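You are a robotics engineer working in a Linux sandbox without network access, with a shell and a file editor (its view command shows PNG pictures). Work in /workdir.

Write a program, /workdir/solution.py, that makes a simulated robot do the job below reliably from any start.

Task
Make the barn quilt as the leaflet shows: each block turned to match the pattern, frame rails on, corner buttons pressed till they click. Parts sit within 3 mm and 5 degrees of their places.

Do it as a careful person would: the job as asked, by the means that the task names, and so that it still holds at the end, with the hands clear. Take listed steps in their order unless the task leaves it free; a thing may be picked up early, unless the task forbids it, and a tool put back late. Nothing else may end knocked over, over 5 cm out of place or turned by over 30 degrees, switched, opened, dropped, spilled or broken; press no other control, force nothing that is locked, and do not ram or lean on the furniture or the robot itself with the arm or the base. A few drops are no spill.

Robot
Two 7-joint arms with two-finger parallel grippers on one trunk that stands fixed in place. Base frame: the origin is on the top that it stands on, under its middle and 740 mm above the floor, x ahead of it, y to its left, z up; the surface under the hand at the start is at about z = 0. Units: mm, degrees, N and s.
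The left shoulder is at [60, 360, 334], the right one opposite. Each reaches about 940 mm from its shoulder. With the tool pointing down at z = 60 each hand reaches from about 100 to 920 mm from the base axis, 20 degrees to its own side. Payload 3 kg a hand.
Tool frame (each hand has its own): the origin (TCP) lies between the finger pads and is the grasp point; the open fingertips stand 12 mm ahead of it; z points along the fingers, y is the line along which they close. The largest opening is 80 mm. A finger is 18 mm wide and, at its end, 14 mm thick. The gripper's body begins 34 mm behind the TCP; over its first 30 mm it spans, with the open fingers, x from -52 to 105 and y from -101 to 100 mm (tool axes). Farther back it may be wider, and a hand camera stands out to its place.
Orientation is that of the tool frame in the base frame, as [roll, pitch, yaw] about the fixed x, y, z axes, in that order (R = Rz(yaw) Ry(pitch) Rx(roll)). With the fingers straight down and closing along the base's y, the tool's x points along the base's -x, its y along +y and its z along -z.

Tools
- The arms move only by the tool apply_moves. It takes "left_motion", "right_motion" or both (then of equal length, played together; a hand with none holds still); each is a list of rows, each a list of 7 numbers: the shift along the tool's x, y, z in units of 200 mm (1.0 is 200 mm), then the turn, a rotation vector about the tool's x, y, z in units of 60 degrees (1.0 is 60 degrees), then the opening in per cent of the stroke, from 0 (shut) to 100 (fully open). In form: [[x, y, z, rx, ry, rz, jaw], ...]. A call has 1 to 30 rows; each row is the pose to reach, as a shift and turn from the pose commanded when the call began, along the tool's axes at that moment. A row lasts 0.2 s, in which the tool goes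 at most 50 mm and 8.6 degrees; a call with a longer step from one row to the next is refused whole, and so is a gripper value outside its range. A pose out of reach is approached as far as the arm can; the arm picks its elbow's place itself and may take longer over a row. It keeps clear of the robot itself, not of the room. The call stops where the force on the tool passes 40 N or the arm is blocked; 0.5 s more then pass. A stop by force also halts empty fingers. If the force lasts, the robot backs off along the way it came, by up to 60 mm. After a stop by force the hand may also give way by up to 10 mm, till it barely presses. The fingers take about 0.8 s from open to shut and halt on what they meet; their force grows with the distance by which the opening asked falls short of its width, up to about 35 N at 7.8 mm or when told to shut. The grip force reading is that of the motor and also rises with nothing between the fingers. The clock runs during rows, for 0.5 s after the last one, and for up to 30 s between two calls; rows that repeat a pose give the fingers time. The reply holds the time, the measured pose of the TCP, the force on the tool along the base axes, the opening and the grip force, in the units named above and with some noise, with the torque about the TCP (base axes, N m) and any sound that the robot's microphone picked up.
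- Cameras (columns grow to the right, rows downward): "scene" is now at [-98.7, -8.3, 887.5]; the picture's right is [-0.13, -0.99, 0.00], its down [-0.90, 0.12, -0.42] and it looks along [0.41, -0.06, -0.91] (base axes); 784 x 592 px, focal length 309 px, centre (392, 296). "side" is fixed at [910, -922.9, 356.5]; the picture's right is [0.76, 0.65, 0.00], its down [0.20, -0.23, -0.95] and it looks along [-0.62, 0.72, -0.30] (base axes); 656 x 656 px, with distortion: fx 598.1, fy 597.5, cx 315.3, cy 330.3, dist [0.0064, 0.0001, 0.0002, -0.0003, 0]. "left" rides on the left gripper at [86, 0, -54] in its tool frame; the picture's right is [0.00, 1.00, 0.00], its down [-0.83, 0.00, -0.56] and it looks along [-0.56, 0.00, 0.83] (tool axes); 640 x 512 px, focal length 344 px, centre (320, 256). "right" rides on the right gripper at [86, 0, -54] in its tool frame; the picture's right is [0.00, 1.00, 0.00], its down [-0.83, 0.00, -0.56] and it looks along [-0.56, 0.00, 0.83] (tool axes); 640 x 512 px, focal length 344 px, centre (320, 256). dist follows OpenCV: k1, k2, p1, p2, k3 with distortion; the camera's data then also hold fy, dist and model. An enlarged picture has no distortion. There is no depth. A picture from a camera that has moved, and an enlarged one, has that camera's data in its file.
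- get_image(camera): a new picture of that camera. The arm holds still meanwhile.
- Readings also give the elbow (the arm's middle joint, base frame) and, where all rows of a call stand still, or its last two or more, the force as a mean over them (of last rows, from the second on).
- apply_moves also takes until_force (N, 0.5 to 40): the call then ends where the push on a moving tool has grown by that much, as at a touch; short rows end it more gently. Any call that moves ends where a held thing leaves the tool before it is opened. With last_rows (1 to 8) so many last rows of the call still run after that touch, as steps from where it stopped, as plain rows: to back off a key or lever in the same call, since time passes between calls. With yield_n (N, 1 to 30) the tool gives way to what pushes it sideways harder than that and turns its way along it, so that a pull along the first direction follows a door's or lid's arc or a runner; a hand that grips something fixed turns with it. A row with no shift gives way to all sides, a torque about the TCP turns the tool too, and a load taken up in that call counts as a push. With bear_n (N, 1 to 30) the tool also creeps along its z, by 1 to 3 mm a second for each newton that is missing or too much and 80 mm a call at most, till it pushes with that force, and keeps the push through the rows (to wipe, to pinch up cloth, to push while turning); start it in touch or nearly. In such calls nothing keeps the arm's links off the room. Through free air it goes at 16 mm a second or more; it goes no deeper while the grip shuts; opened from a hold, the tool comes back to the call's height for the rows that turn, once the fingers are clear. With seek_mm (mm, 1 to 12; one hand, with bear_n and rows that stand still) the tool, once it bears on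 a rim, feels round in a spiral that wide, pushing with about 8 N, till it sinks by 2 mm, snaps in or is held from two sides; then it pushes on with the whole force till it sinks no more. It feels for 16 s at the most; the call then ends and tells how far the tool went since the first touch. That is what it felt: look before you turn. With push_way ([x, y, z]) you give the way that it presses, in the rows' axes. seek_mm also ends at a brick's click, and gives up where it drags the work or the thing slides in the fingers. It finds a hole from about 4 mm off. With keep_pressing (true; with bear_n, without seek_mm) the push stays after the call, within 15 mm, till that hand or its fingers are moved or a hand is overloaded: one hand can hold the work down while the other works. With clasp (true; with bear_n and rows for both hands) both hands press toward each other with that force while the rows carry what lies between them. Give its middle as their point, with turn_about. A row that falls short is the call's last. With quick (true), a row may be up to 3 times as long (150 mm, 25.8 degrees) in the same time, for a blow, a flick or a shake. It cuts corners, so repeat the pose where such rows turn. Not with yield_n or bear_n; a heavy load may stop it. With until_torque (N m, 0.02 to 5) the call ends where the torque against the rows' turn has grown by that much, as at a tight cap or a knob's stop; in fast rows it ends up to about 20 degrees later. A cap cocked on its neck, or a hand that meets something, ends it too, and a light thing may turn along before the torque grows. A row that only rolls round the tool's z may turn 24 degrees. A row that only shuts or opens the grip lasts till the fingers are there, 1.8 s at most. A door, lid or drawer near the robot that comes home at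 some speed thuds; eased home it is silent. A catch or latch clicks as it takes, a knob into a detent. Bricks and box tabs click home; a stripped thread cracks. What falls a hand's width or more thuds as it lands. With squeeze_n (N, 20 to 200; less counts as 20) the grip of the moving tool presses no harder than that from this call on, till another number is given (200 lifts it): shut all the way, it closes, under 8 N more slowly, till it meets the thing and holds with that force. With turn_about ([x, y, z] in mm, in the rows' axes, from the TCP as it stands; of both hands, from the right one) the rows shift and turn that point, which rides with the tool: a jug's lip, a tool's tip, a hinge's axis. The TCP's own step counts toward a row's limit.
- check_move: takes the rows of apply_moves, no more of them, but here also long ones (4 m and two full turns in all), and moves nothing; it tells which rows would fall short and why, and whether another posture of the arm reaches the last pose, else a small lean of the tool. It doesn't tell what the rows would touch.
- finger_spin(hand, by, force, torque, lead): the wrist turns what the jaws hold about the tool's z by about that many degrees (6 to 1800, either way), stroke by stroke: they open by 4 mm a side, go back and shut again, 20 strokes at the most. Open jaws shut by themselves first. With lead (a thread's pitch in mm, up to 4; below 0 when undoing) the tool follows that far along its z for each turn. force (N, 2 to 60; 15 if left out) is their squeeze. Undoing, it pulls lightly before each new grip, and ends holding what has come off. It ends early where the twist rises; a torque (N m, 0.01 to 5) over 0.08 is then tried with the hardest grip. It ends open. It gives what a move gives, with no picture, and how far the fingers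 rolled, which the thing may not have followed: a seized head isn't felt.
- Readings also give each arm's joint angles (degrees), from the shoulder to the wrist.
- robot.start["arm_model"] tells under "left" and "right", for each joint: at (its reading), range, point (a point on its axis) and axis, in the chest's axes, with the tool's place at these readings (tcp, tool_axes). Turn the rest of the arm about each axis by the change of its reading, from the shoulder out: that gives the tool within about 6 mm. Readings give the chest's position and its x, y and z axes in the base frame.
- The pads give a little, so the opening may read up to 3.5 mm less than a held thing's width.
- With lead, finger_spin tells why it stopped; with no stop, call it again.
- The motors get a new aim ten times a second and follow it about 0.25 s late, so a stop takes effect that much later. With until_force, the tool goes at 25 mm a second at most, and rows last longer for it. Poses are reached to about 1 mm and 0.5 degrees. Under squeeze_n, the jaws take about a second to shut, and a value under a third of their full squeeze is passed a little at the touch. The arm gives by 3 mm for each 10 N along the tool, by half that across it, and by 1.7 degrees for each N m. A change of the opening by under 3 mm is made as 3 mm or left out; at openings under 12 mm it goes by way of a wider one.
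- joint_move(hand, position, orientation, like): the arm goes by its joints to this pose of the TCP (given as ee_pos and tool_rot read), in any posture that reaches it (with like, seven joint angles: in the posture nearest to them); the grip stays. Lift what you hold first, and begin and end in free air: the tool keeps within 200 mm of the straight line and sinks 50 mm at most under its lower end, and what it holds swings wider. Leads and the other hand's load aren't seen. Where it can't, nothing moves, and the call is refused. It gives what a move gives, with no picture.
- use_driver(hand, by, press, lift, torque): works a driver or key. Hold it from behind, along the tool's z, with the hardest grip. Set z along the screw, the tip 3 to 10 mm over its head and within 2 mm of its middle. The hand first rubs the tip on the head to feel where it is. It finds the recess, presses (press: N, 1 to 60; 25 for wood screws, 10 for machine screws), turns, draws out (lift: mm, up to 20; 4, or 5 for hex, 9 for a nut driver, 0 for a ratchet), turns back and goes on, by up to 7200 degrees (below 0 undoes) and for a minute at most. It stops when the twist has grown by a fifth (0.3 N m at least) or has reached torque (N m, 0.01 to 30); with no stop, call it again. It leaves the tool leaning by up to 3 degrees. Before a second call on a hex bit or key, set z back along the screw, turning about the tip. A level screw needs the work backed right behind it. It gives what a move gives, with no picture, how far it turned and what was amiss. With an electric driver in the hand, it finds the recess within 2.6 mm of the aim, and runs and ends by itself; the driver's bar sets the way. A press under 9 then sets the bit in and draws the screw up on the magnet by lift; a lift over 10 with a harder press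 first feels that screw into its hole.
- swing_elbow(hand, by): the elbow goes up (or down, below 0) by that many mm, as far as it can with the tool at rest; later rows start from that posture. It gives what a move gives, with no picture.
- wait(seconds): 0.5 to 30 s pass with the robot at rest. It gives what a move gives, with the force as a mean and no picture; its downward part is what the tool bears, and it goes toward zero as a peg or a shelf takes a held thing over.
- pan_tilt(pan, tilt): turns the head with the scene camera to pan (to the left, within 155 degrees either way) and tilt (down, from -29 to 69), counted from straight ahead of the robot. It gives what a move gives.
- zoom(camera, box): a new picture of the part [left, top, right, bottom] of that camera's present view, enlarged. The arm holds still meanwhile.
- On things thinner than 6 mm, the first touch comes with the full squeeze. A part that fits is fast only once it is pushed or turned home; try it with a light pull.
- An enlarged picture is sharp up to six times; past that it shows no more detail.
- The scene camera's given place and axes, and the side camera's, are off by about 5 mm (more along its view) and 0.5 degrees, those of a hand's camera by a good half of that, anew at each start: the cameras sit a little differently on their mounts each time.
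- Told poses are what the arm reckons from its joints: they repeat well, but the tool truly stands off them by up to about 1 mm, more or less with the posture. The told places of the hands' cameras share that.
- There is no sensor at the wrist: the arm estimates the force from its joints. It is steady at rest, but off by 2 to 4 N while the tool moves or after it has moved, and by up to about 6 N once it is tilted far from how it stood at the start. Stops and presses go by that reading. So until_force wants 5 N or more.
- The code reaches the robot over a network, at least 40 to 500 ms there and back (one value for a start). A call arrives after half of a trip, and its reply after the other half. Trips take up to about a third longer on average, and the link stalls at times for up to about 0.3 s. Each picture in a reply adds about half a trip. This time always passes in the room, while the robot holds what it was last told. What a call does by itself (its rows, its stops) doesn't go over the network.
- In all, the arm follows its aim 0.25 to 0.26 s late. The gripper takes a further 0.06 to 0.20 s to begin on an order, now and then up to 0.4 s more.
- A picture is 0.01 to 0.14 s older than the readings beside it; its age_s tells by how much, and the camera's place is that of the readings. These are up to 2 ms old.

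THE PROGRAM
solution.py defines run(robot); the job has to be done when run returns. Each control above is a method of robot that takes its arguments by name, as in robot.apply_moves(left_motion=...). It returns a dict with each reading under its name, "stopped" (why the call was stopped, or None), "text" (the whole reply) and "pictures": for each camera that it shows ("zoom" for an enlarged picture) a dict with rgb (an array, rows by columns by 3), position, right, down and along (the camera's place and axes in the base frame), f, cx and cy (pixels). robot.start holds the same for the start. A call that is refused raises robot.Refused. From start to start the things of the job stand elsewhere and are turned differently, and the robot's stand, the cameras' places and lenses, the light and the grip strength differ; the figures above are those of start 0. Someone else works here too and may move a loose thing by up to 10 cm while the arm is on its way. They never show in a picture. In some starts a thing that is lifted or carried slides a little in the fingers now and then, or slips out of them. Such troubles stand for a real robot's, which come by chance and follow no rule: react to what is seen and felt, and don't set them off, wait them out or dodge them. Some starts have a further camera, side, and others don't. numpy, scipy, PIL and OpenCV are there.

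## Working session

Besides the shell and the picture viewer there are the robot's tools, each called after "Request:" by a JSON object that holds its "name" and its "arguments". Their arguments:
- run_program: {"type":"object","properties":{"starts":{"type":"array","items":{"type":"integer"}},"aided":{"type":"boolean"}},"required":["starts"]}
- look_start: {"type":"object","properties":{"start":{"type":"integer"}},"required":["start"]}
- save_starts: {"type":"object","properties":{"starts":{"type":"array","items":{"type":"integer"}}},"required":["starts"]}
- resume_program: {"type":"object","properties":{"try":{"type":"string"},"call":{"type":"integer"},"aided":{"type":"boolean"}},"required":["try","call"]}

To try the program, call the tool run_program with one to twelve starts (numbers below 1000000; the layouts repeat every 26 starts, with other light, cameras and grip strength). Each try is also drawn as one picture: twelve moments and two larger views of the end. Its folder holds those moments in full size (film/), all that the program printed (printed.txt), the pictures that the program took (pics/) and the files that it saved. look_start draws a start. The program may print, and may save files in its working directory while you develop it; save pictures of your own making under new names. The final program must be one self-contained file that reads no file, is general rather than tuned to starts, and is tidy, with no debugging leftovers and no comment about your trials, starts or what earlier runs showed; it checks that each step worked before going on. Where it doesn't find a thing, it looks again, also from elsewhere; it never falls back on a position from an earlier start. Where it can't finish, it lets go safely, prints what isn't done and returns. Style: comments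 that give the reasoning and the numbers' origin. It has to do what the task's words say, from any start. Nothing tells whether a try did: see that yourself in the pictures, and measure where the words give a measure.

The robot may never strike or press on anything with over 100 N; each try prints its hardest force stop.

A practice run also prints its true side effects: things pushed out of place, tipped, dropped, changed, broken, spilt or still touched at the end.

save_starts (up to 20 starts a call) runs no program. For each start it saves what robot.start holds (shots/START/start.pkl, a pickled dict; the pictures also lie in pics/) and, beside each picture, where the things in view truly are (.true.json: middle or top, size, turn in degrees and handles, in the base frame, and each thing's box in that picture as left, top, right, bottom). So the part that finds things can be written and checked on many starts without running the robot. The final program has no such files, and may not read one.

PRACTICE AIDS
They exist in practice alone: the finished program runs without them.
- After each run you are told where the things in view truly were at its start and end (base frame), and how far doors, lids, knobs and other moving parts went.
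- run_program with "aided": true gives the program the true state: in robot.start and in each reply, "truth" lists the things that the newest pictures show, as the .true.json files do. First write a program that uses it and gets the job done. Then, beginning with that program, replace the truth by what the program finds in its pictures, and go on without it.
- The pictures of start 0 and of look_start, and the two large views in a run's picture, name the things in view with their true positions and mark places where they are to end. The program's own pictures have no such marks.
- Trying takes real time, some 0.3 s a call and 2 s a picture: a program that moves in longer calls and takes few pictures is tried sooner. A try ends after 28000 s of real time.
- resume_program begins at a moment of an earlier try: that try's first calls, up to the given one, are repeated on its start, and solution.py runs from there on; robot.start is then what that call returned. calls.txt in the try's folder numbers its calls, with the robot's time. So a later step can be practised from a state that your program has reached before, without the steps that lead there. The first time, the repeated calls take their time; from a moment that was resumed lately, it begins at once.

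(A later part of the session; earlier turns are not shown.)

View /workdir/dev/m0.png

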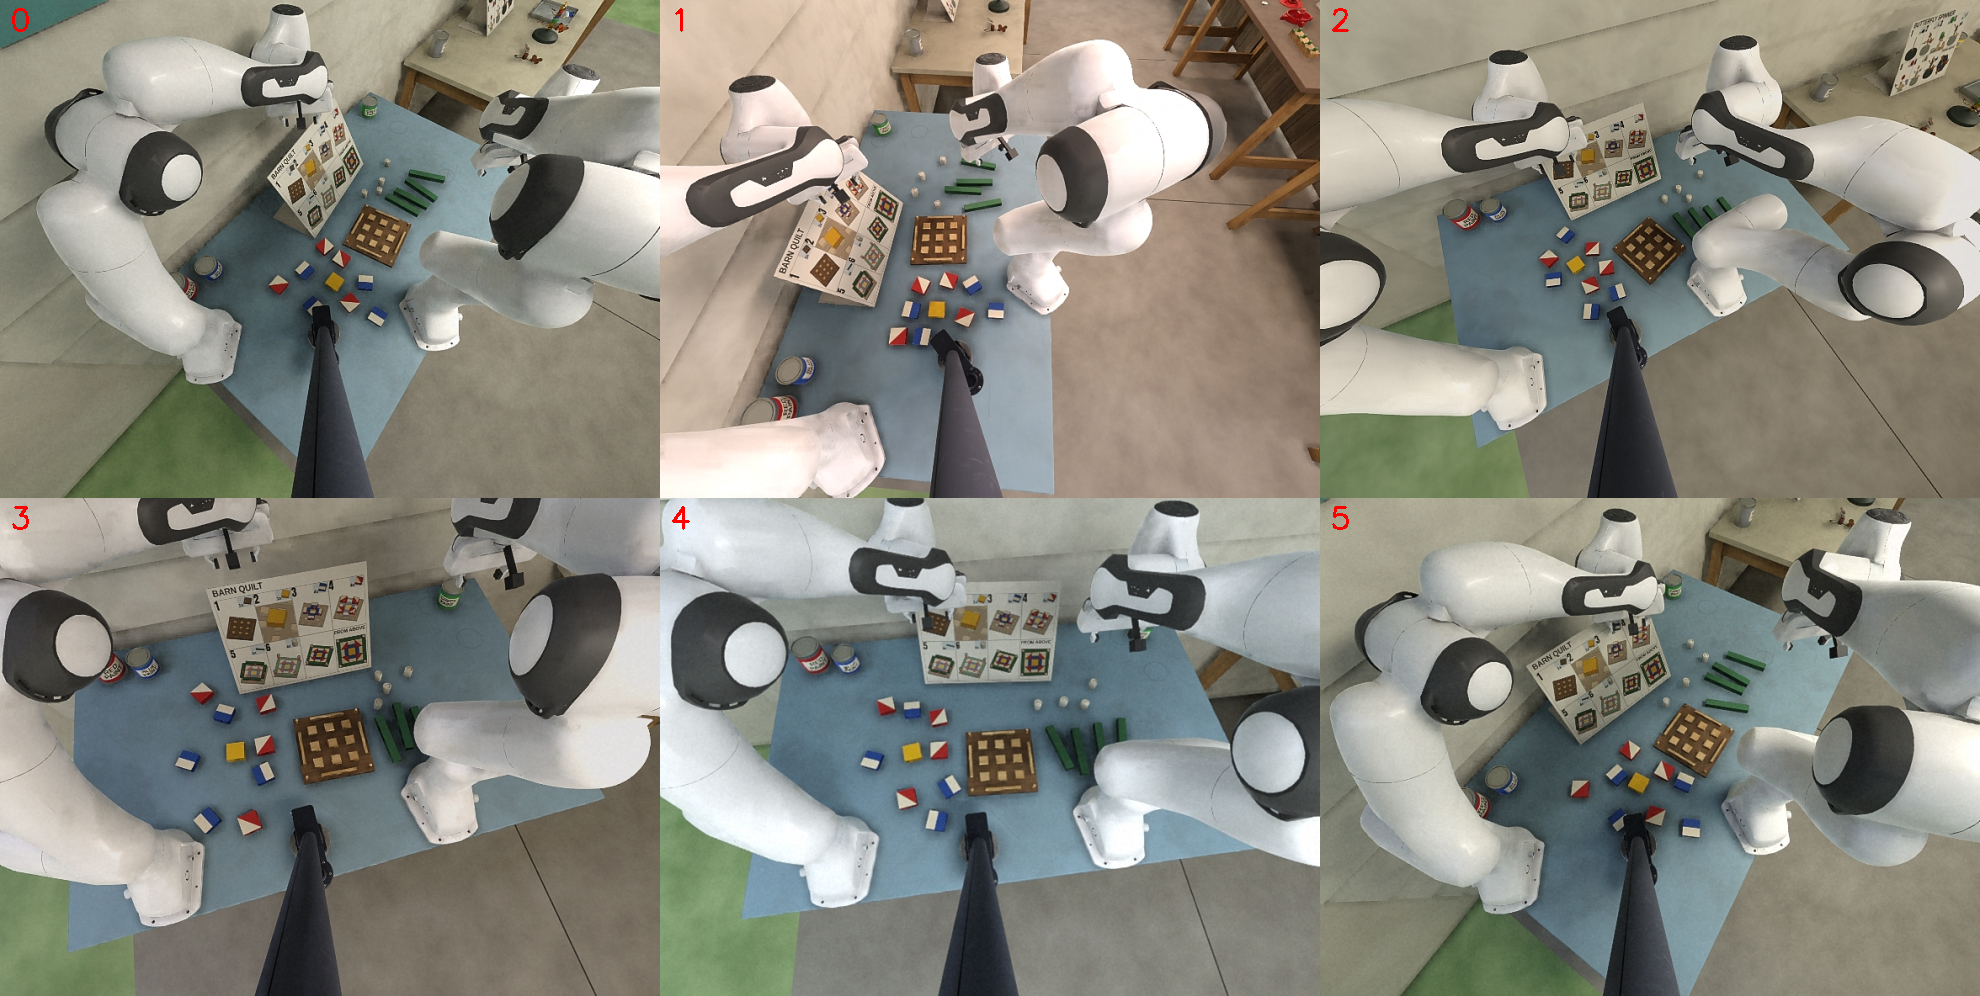

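View /workdir/dev/m1.png

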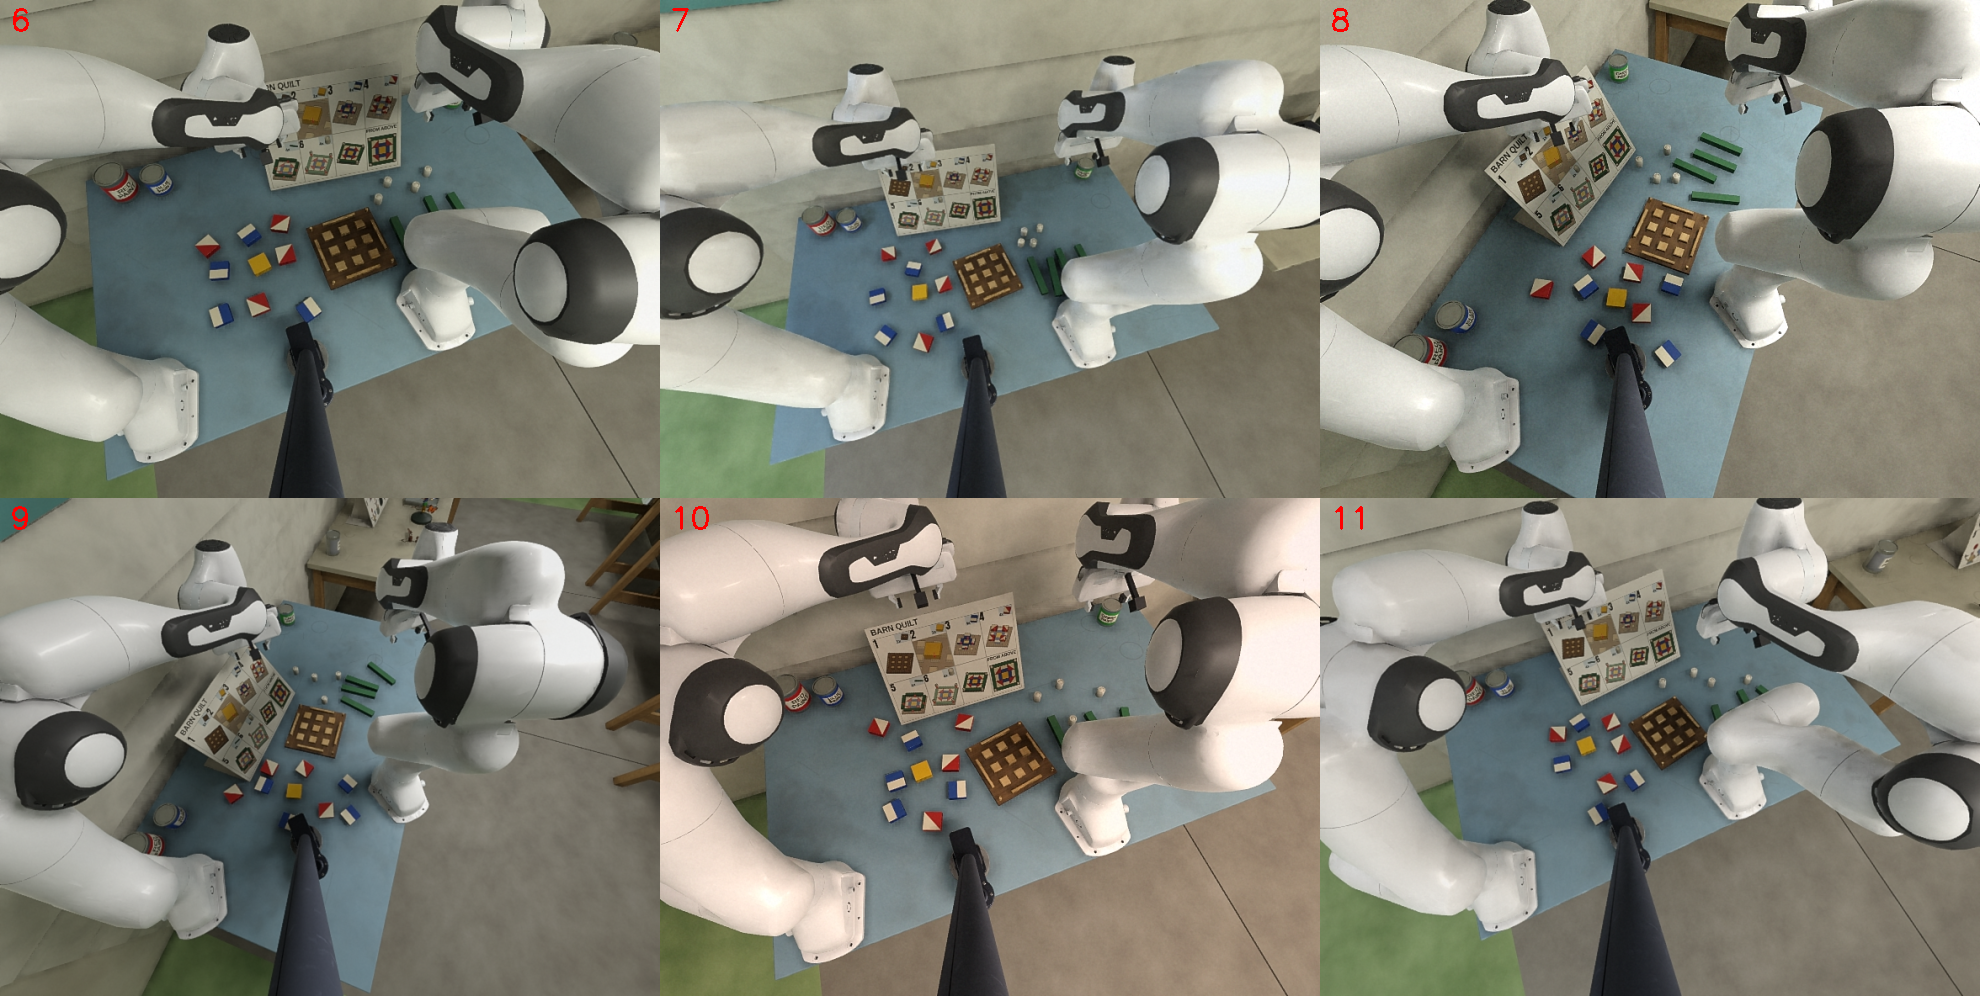

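View /workdir/dev/m2.png

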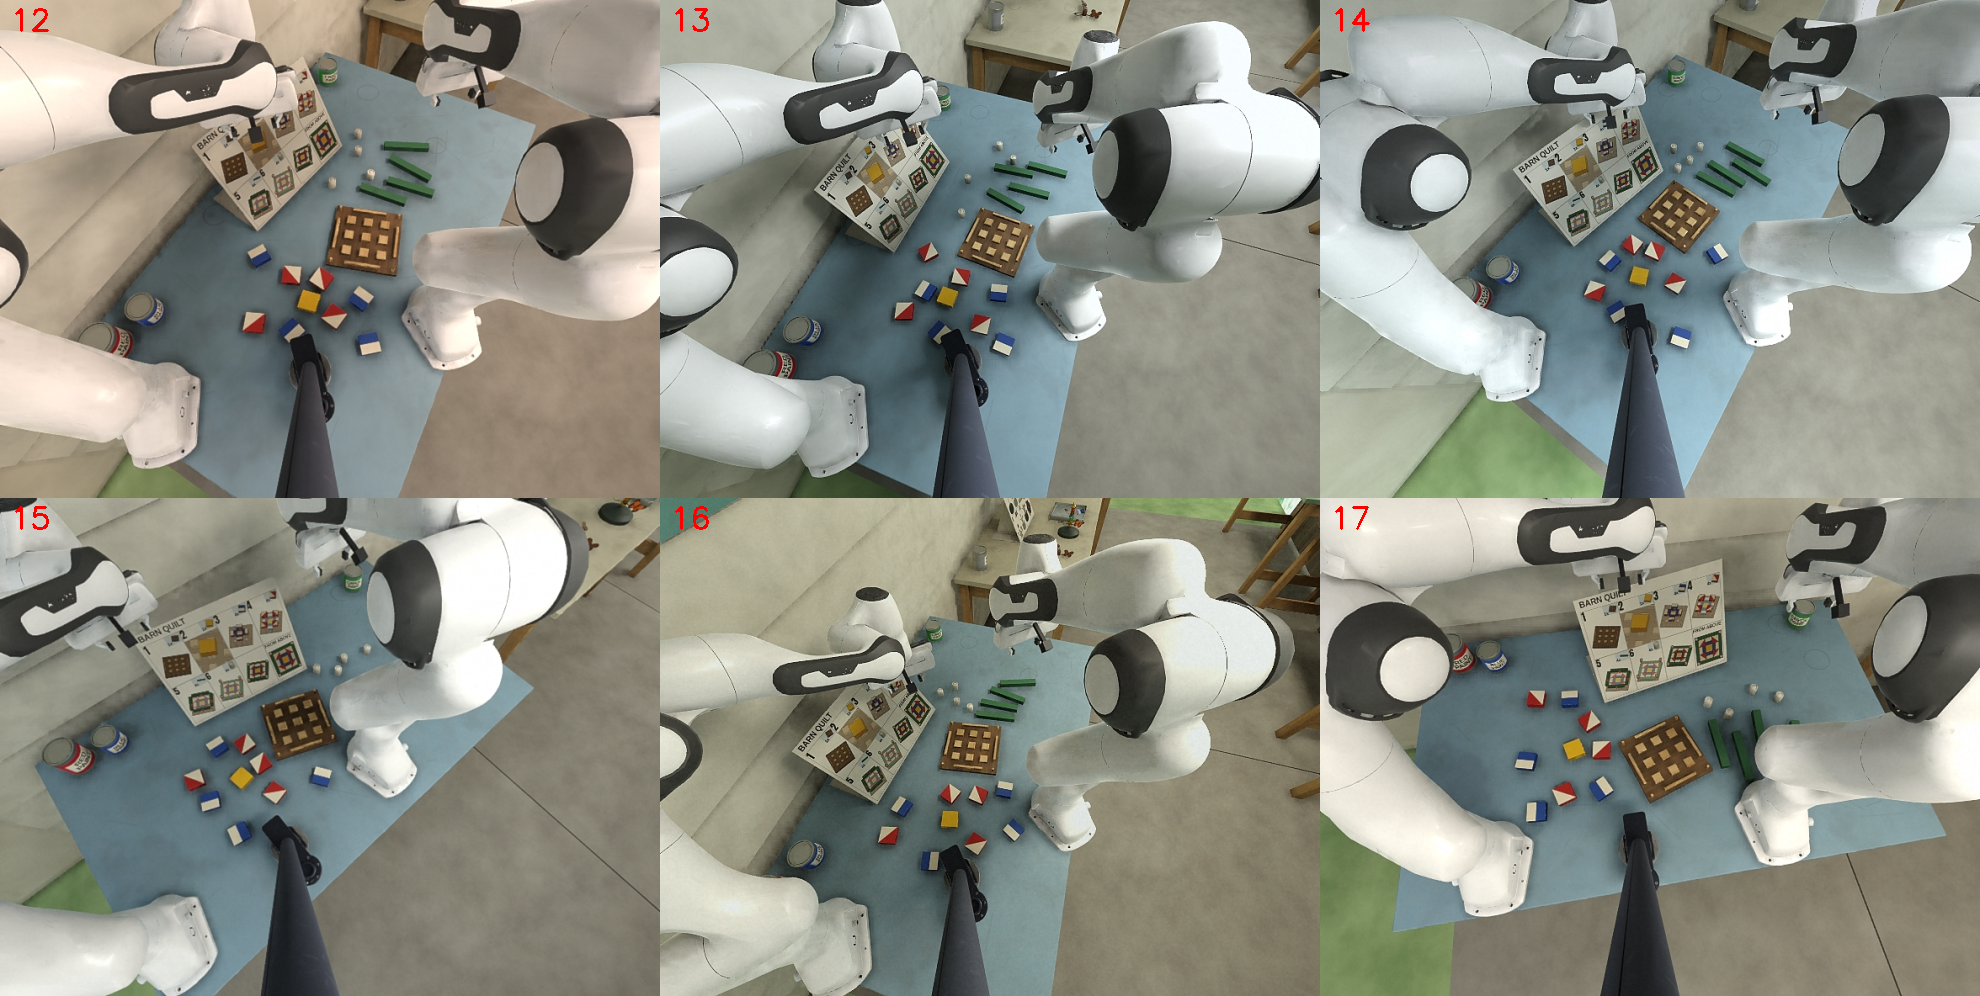

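View /workdir/dev/m3.png

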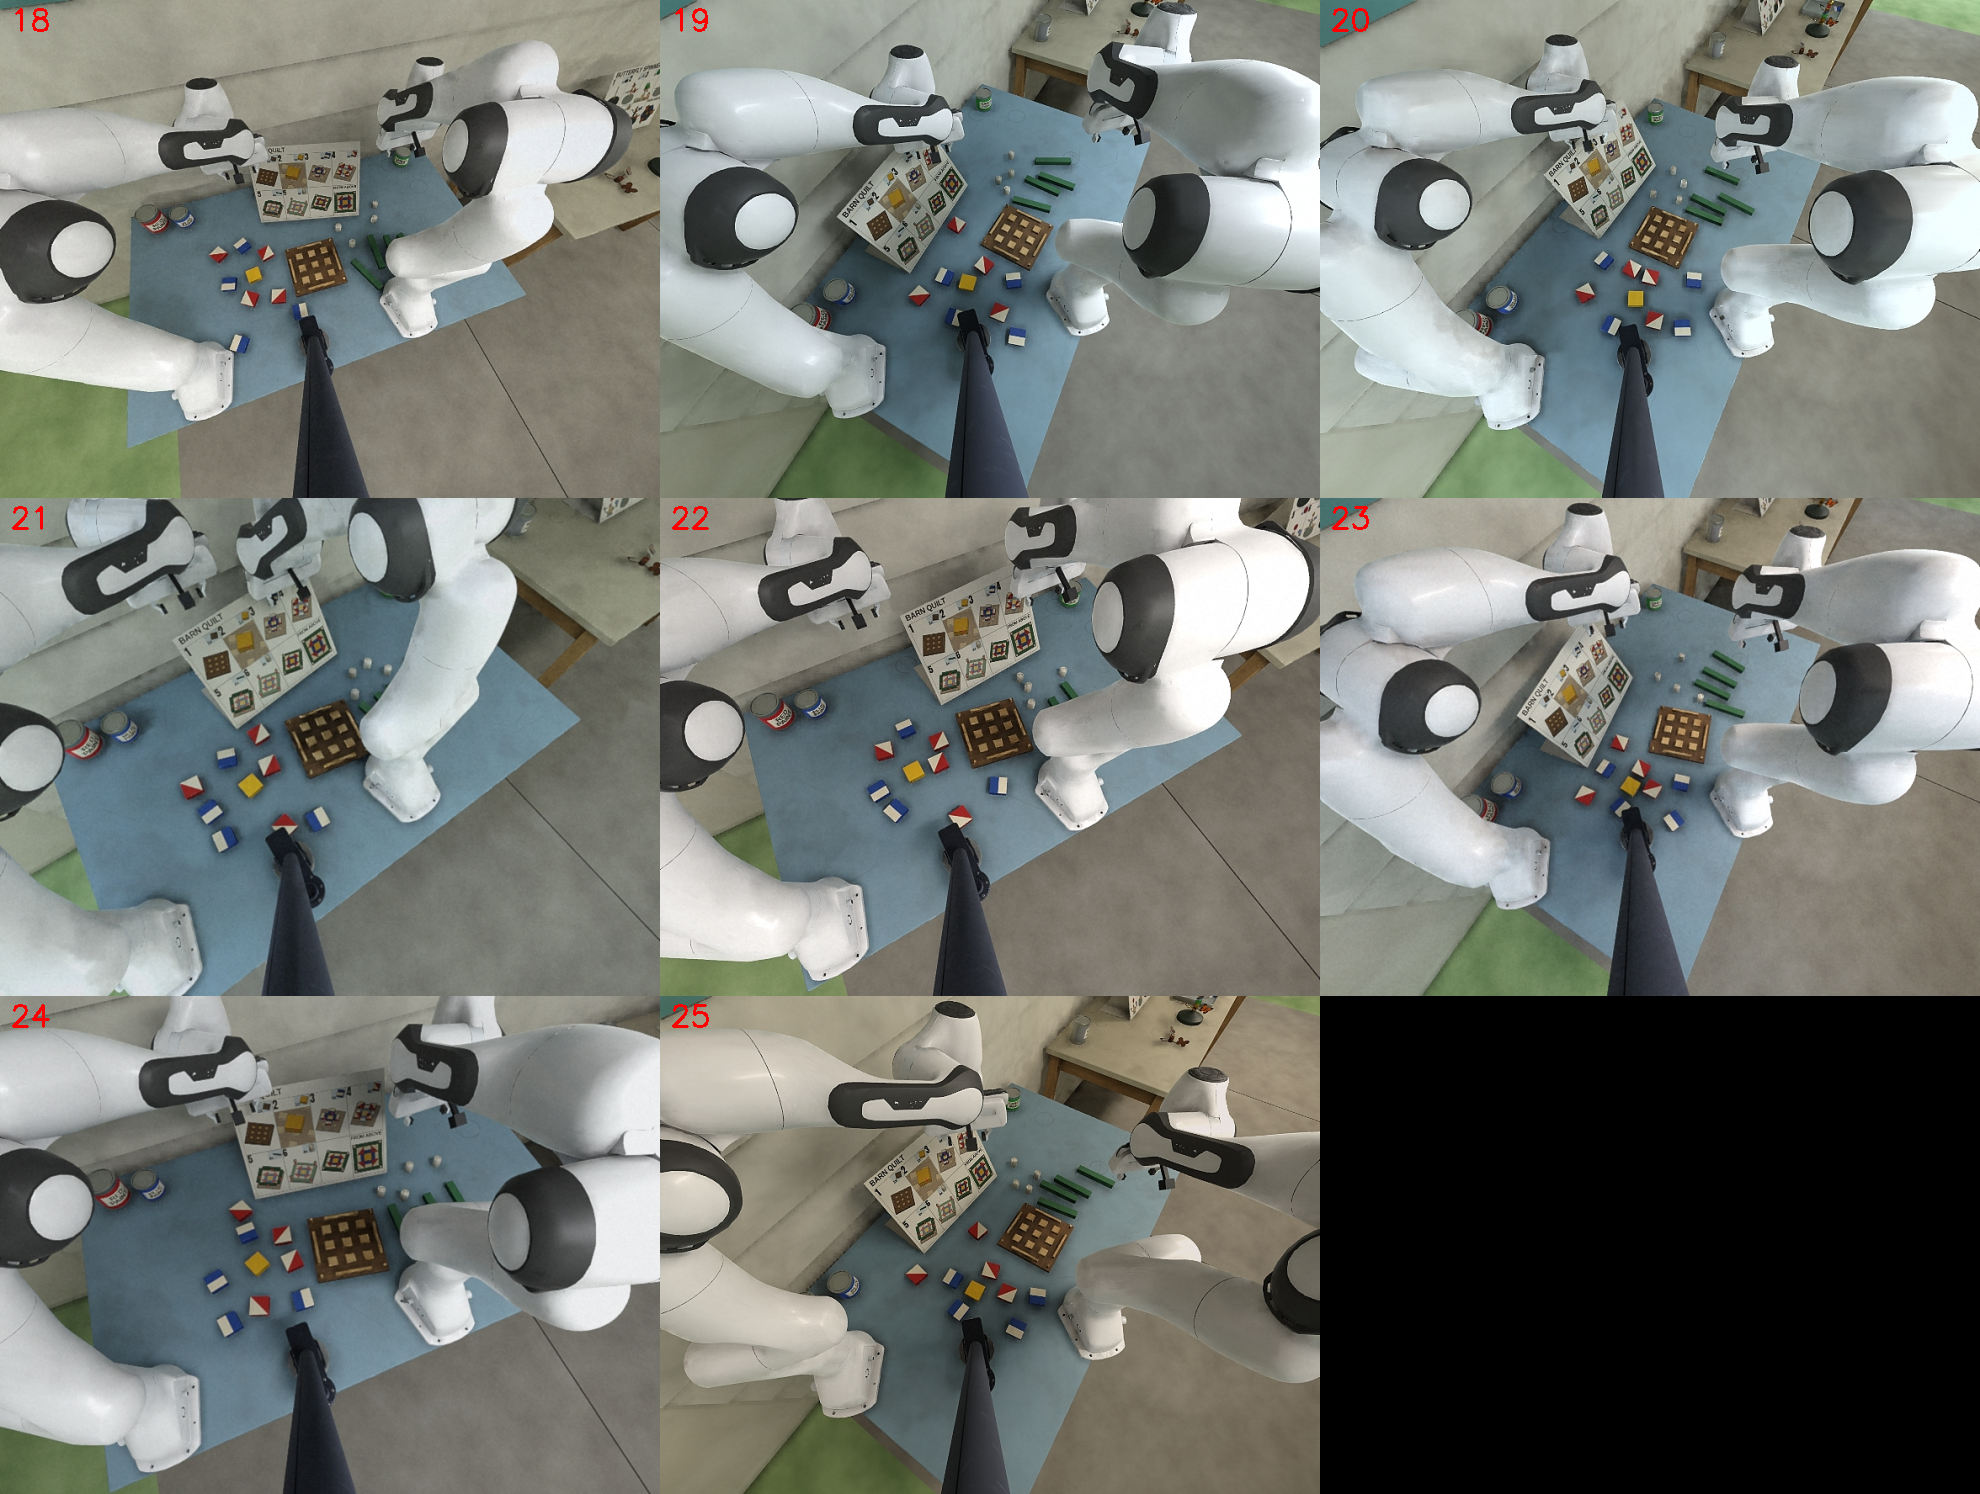

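```bash
cd /workdir; cat > solution.py <<'E'
import numpy as np, cv2, pickle
def run(robot):
    print(robot.start['truth'])
    def z(cam,box,name):
        r=robot.zoom(camera=cam,box=box)
        p=r['pictures']['zoom']
        print(name,{k:(v if k!='rgb' else v.shape) for k,v in p.items()}, list(r.keys()))
        cv2.imwrite(name+'.png',p['rgb'][:,:,::-1])
    z('scene',[235,70,455,240],'leaf')
    z('scene',[245,100,345,175],'leaf_a')
    z('scene',[335,85,445,165],'leaf_b')
    z('scene',[260,160,360,235],'leaf_c')
    z('scene',[350,145,450,220],'leaf_d')
    z('scene',[330,235,470,350],'board')
    z('scene',[220,220,350,350],'blocks')
    z('scene',[420,180,530,260],'buttons')
E
```

```text
(no output)
```

Request:
{"name": "run_program", "arguments": {"starts": [3], "aided": true}}

```text
start 3: the program ran to its end; ended at 5 s after 8 calls; force stops 0; side effects: none; picture: runs/003_start3/film.png
truly, at the start (base frame, mm): quilt backing board middle [249.0, -124.0, 14.0], turned -94.0 degrees; yellow block middle [296.0, 146.0, 10.0], turned -97.0 degrees; blue striped block middle [212.0, 84.0, 10.0], turned 11.0 degrees; blue striped block middle [304.0, 279.0, 10.0], turned -122.0 degrees; blue striped block middle [425.0, 160.0, 10.0], turned 59.0 degrees; blue striped block middle [124.0, 247.0, 10.0], turned -149.0 degrees; red triangle block middle [513.0, 216.0, 10.0], turned 124.0 degrees; red triangle block middle [90.0, 142.0, 10.0], turned -80.0 degrees; red triangle block middle [294.0, 64.0, 10.0], turned 179.0 degrees; red triangle block middle [426.0, 35.0, 10.0], turned 5.0 degrees; green frame rail middle [226.0, -281.0, 10.0], turned 3.0 degrees; green frame rail middle [253.0, -337.0, 10.0], turned -5.0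 degrees; green frame rail middle [226.0, -388.0, 10.0], turned 1.0 degrees; green frame rail middle [172.0, -460.0, 10.0], turned 15.0 degrees; white corner button middle [337.0, -288.0, 16.0], turned -71.0 degrees; white corner button middle [431.0, -319.0, 16.0], turned -76.0 degrees
truly, at the end (base frame, mm): quilt backing board middle [249.0, -124.0, 14.0], turned -94.0 degrees; yellow block middle [296.0, 146.0, 10.0], turned -97.0 degrees; blue striped block middle [212.0, 84.0, 10.0], turned 11.0 degrees; blue striped block middle [304.0, 279.0, 10.0], turned -122.0 degrees; blue striped block middle [425.0, 160.0, 10.0], turned 59.0 degrees; blue striped block middle [124.0, 247.0, 10.0], turned -149.0 degrees; red triangle block middle [513.0, 216.0, 10.0], turned 124.0 degrees; red triangle block middle [90.0, 142.0, 10.0], turned -80.0 degrees; red triangle block middle [294.0, 64.0, 10.0], turned 179.0 degrees; red triangle block middle [426.0, 35.0, 10.0], turned 5.0 degrees; green frame rail middle [226.0, -281.0, 10.0], turned 3.0 degrees; green frame rail middle [253.0, -337.0, 10.0], turned -5.0 degrees; green frame rail middle [226.0, -388.0, 10.0], turned 1.0 degrees; green frame rail middle [172.0, -460.0, 10.0], turned 15.0 degrees; white corner button middle [337.0, -288.0, 16.0], turned -71.0 degrees; white corner button middle [431.0, -319.0, 16.0], turned -76.0 degrees
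', 'pictures']
leaf_a {'position': array([-103.4,  -15.2,  884.9]), 'right': array([-0.2595, -0.9658,  0.    ]), 'down': array([-0.8938,  0.2401, -0.3788]), 'along': array([ 0.3659, -0.0983, -0.9255]), 'f': 3100.7, 'cx': 1152.5, 'cy': 1538.6, 'age_s': 0.047, 'rgb': (592, 784, 3)} ['stopped', 'text', '7.84 times; it has an f, cx and cy of its own', 'truth', 'pictures']
leaf_b {'position': array([-103.4,  -15.2,  884.9]), 'right': array([-0.2595, -0.9658,  0.    ]), 'down': array([-0.8938,  0.2401, -0.3788]), 'along': array([ 0.3659, -0.0983, -0.9255]), 'f': 2818.8, 'cx': 406.3, 'cy': 1514.8, 'age_s': 0.018, 'rgb': (592, 784, 3)} ['stopped', 'text', '7.13 times; it has an f, cx and cy of its own', 'truth', 'pictures']
leaf_c {'position': array([-103.4,  -15.2,  884.9]), 'right': array([-0.2595, -0.9658,  0.    ]), 'down': array([-0.8938,  0.2401, -0.3788]), 'along': array([ 0.3659, -0.0983, -0.9255]), 'f': 3100.7, 'cx': 1034.9, 'cy': 1068.2, 'age_s': 0.033, 'rgb': (592, 784, 3)} ['stopped', 'text', '7.84 times; it has an f, cx and cy of its own', 'truth', 'pictures']
leaf_d {'position': array([-103.4,  -15.2,  884.9]), 'right': array([-0.2595, -0.9658,  0.    ]), 'down': array([-0.8938,  0.2401, -0.3788]), 'along': array([ 0.3659, -0.0983, -0.9255]), 'f': 3100.7, 'cx': 329.3, 'cy': 1185.8, 'age_s': 0.024, 'rgb': (592, 784, 3)} ['stopped', 'text', '7.84 times; it has an f, cx and cy of its own', 'truth', 'pictures']
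board {'position': array([-103.4,  -15.2,  884.9]), 'right': array([-0.2595, -0.9658,  0.    ]), 'down': array([-0.8938,  0.2401, -0.3788]), 'along': array([ 0.3659, -0.0983, -0.9255]), 'f': 2035.9, 'cx': 350.8, 'cy': 314.0, 'age_s': 0.048, 'rgb': (592, 784, 3)} ['stopped', 'text', '5.15 times; it has an f, cx and cy of its own', 'truth', 'pictures']
blocks {'position': array([-103.4,  -15.2,  884.9]), 'right': array([-0.2595, -0.9658,  0.    ]), 'down': array([-0.8938,  0.2401, -0.3788]), 'along': array([ 0.3659, -0.0983, -0.9255]), 'f': 1801.0, 'cx': 879.3, 'cy': 346.1, 'age_s': 0.023, 'rgb': (592, 784, 3)} ['stopped', 'text', '4.55 times; it has an f, cx and cy of its own', 'truth', 'pictures']
buttons {'position': array([-103.4,  -15.2,  884.9]), 'right': array([-0.2595, -0.9658,  0.    ]), 'down': array([-0.8938,  0.2401, -0.3788]), 'along': array([ 0.3659, -0.0983, -0.9255]), 'f': 2818.8, 'cx': -199.6, 'cy': 837.7, 'age_s': 0.027, 'rgb': (592, 784, 3)} ['stopped', 'text', '7.13 times; it has an f, cx and cy of its own', 'truth', 'pictures']
```

```bash
cd /workdir; ls runs/003_start3 runs/003_start3/*/; cat runs/003_start3/calls.txt; cd runs/003_start3; python3 -c "
import cv2,numpy as np,glob
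f=lambda n: cv2.imread(glob.glob('**/'+n+'.png',recursive=True)[0])
cv2.imwrite('/workdir/dev/a.png',np.vstack([np.hstack([f('leaf_a'),f('leaf_b')]),np.hstack([f('leaf_c'),f('leaf_d')])]))
cv2.imwrite('/workdir/dev/b.png',np.vstack([np.hstack([f('leaf'),f('board')]),np.hstack([f('blocks'),f('buttons')])]))
"
```

```text
runs/003_start3:
blocks.png
board.png
buttons.png
calls.txt
film
film.png
leaf.png
leaf_a.png
leaf_b.png
leaf_c.png
leaf_d.png
pics
printed.txt
solution.py

runs/003_start3/film/:
00_0s.png
01_0s.png
02_0s.png
03_0s.png
04_0s.png
05_0s.png
06_5s.png
07_5s.png
08_5s.png
09_5s.png
10_5s.png
11_5s.png

runs/003_start3/pics/:
000_left.json
000_left.png
000_right.json
000_right.png
000_scene.json
000_scene.png
000_side.json
000_side.png
001_zoom.json
001_zoom.png
002_zoom.json
002_zoom.png
003_zoom.json
003_zoom.png
004_zoom.json
004_zoom.png
005_zoom.json
005_zoom.png
006_zoom.json
006_zoom.png
007_zoom.json
007_zoom.png
008_zoom.json
008_zoom.png
1 0.3 s zoom
2 0.9 s zoom
3 1.4 s zoom
4 1.9 s zoom
5 2.5 s zoom
6 3.2 s zoom
7 3.8 s zoom
8 4.4 s zoom
```

View /workdir/dev/a.png

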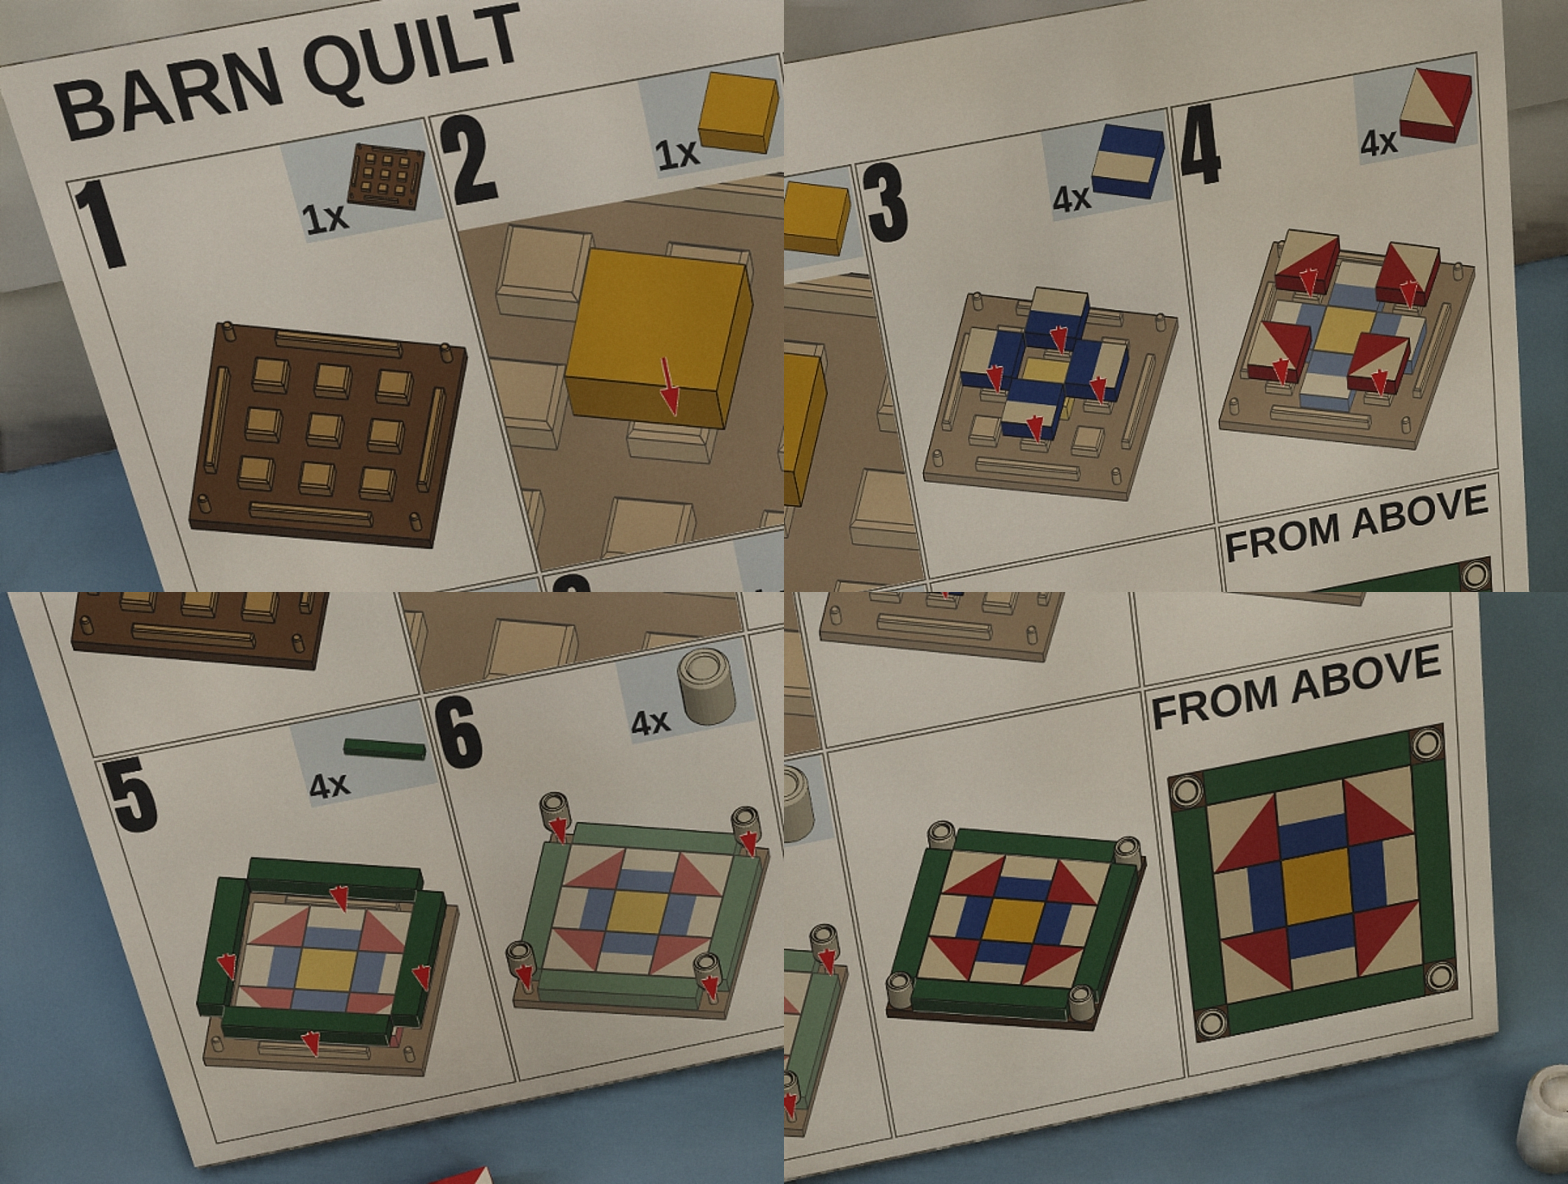

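View /workdir/dev/b.png

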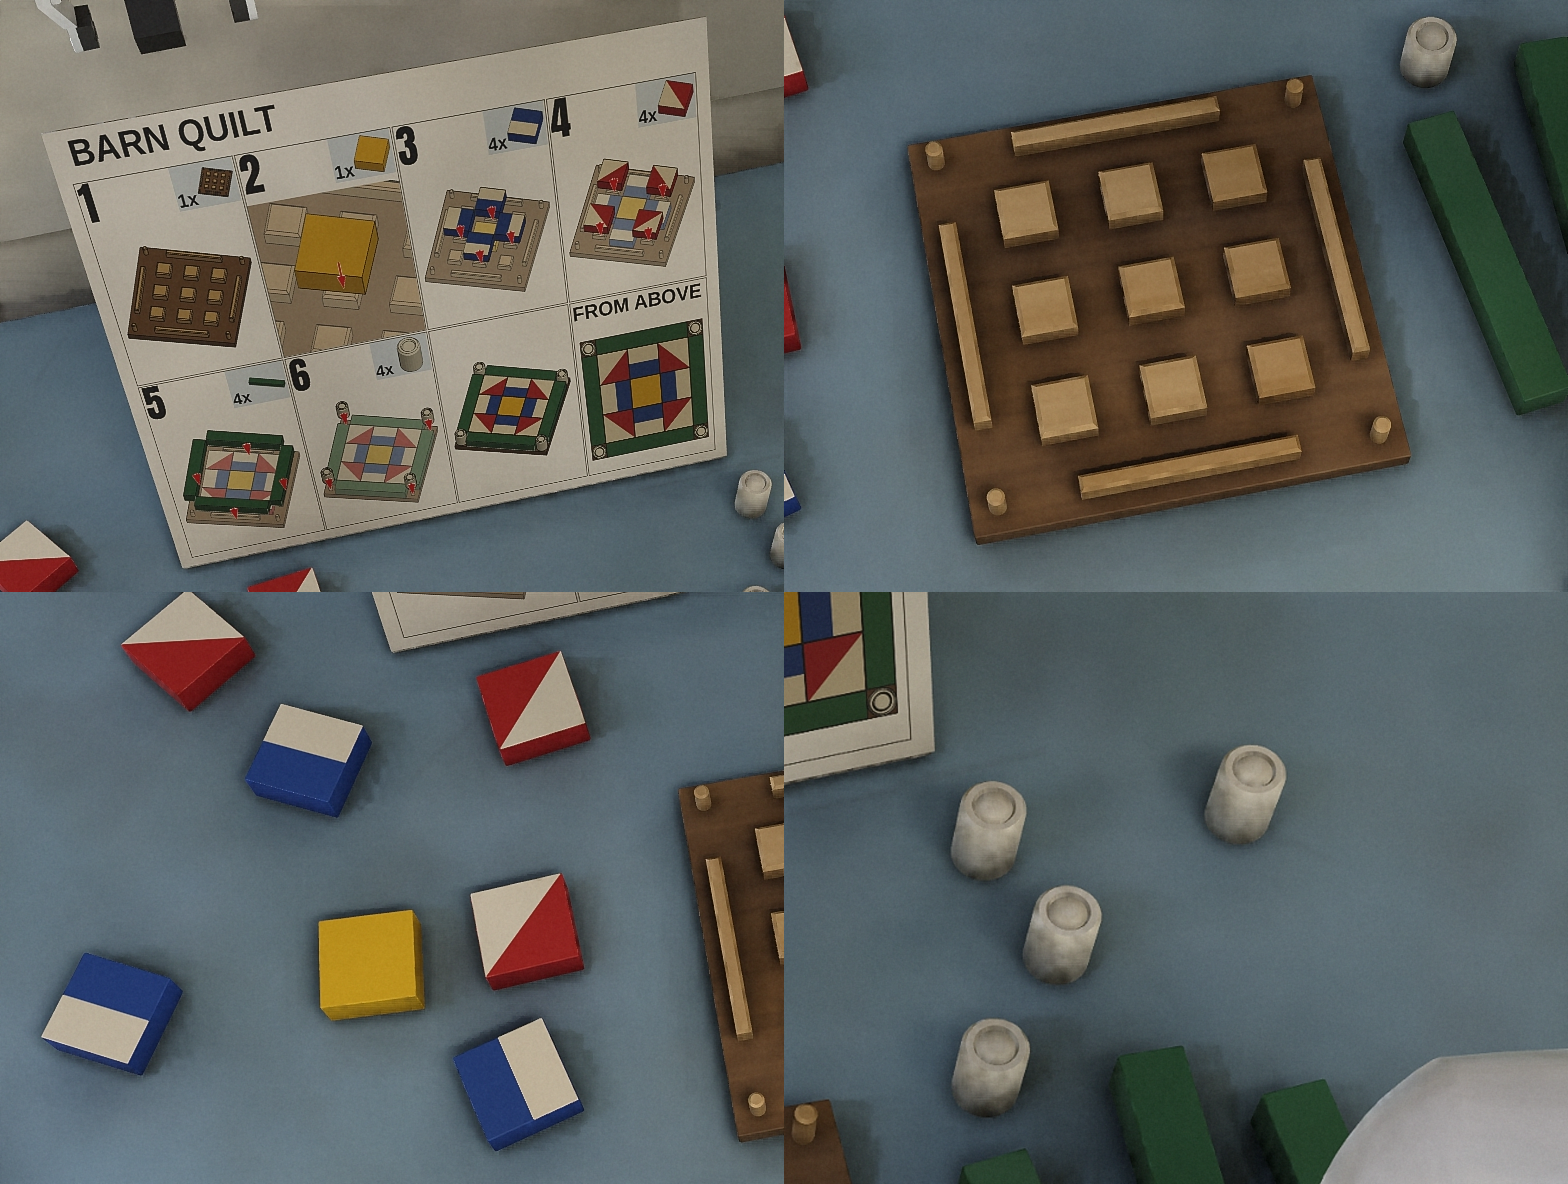

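```bash
cd /workdir; python3 -c "import matplotlib; print(matplotlib.__version__)"; pip list 2>/dev/null | head -50; cat > dev/lay.py <<'E'
import pickle,json,numpy as np,cv2
def things(i):
    s=pickle.load(open(f'/workdir/shots/{i}/start.pkl','rb'))
    th={}
    for c in s['pictures']:
        for t in json.load(open(f'/workdir/shots/{i}/pics/000_{c}.true.json'))['things']:
            th[(t['name'],tuple(t['centre']))]=t
    return list(th.values())
if __name__=='__main__':
    ims=[]
    k=0.33
    for i in range(26):
        im=np.full((290,390,3),255,np.uint8)
        P=lambda x,y:(int(170-y*k),int(250-x*k))
        for y in (360,-360):
            cv2.circle(im,P(60,y),int(90*k),(150,150,150),-1); cv2.circle(im,P(60,y),int(271*k),(200,200,200),1);cv2.circle(im,P(60,y),int(790*k),(200,200,200),1)
        cv2.circle(im,P(0,0),int(50*k),(0,0,0),-1)
        out=[]
        for t in things(i):
            c=np.array(t['centre'][:2]);a=np.radians(t['yaw']);R=np.array([[np.cos(a),-np.sin(a)],[np.sin(a),np.cos(a)]])
            pts=[P(*(c+R@(np.array(t['size'][:2])/2*s))) for s in ([1,1],[1,-1],[-1,-1],[-1,1])]
            col={'q':(30,80,140),'y':(0,200,220),'b':(255,0,0),'r':(0,0,255),'g':(0,140,0),'w':(100,100,100)}[t['name'][0]]
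            cv2.fillPoly(im,[np.array(pts)],col)
            if t['name'][0] in 'qg': out.append((t['name'][0],int(np.hypot(*(c-[60,-360]))),int(np.hypot(*(c-[60,360])))))
        print(i,out)
        cv2.putText(im,str(i),(5,20),0,0.7,(0,0,0),2); cv2.rectangle(im,(0,0),(389,289),(0,0,0))
        ims.append(im)
    while len(ims)%5: ims.append(ims[0]*0)
    cv2.imwrite('dev/a.png',np.vstack([np.hstack(ims[k:k+5]) for k in range(0,len(ims),5)]))
E
python3 dev/lay.py
```

```text
0 [('q', 299, 668), ('g', 396, 833), ('g', 424, 881), ('g', 472, 946), ('g', 546, 1016)]
1 [('q', 344, 642), ('g', 324, 844), ('g', 429, 877), ('g', 442, 934), ('g', 529, 1032)]
2 [('q', 241, 595), ('g', 203, 761), ('g', 211, 820), ('g', 225, 876), ('g', 282, 949)]
3 [('q', 302, 519), ('g', 183, 662), ('g', 194, 723), ('g', 168, 766), ('g', 150, 827)]
4 [('q', 325, 483), ('g', 220, 661), ('g', 183, 712), ('g', 195, 780), ('g', 226, 849)]
5 [('q', 266, 653), ('g', 342, 824), ('g', 436, 885), ('g', 477, 934), ('g', 543, 1024)]
6 [('q', 246, 602), ('g', 164, 738), ('g', 154, 806), ('g', 231, 866), ('g', 272, 939)]
7 [('q', 347, 518), ('g', 199, 664), ('g', 164, 714), ('g', 192, 773), ('g', 217, 852)]
8 [('q', 267, 649), ('g', 307, 845), ('g', 422, 881), ('g', 452, 957), ('g', 522, 1029)]
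9 [('q', 344, 641), ('g', 334, 831), ('g', 404, 894), ('g', 442, 939), ('g', 491, 1038)]
10 [('q', 240, 589), ('g', 204, 761), ('g', 145, 796), ('g', 224, 874), ('g', 275, 956)]
11 [('q', 227, 643), ('g', 164, 797), ('g', 166, 850), ('g', 251, 921), ('g', 326, 1017)]
12 [('q', 273, 661), ('g', 383, 811), ('g', 393, 893), ('g', 468, 949), ('g', 559, 1015)]
13 [('q', 265, 660), ('g', 373, 804), ('g', 384, 891), ('g', 487, 935), ('g', 474, 1015)]
14 [('q', 343, 640), ('g', 400, 821), ('g', 436, 882), ('g', 444, 955), ('g', 525, 998)]
15 [('q', 248, 650), ('g', 157, 806), ('g', 186, 852), ('g', 215, 919), ('g', 273, 973)]
16 [('q', 346, 660), ('g', 394, 823), ('g', 434, 875), ('g', 473, 939), ('g', 526, 1019)]
17 [('q', 310, 501), ('g', 216, 658), ('g', 151, 703), ('g', 211, 785), ('g', 203, 863)]
18 [('q', 346, 495), ('g', 152, 632), ('g', 195, 721), ('g', 175, 774), ('g', 198, 849)]
19 [('q', 264, 659), ('g', 352, 793), ('g', 425, 890), ('g', 444, 948), ('g', 548, 1021)]
20 [('q', 355, 647), ('g', 364, 822), ('g', 412, 872), ('g', 416, 959), ('g', 557, 1028)]
21 [('q', 208, 655), ('g', 162, 800), ('g', 191, 853), ('g', 233, 907), ('g', 353, 1029)]
22 [('q', 258, 658), ('g', 144, 791), ('g', 212, 854), ('g', 283, 935), ('g', 275, 981)]
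23 [('q', 276, 658), ('g', 318, 859), ('g', 409, 885), ('g', 468, 953), ('g', 553, 1045)]
24 [('q', 247, 604), ('g', 189, 760), ('g', 176, 817), ('g', 229, 877), ('g', 293, 959)]
25 [('q', 287, 687), ('g', 369, 824), ('g', 439, 881), ('g', 461, 938), ('g', 520, 1043)]Traceback (most recent call last):
  File "<string>", line 1, in <module>
    import matplotlib; print(matplotlib.__version__)
    ^^^^^^^^^^^^^^^^^
ModuleNotFoundError: No module named 'matplotlib'
```

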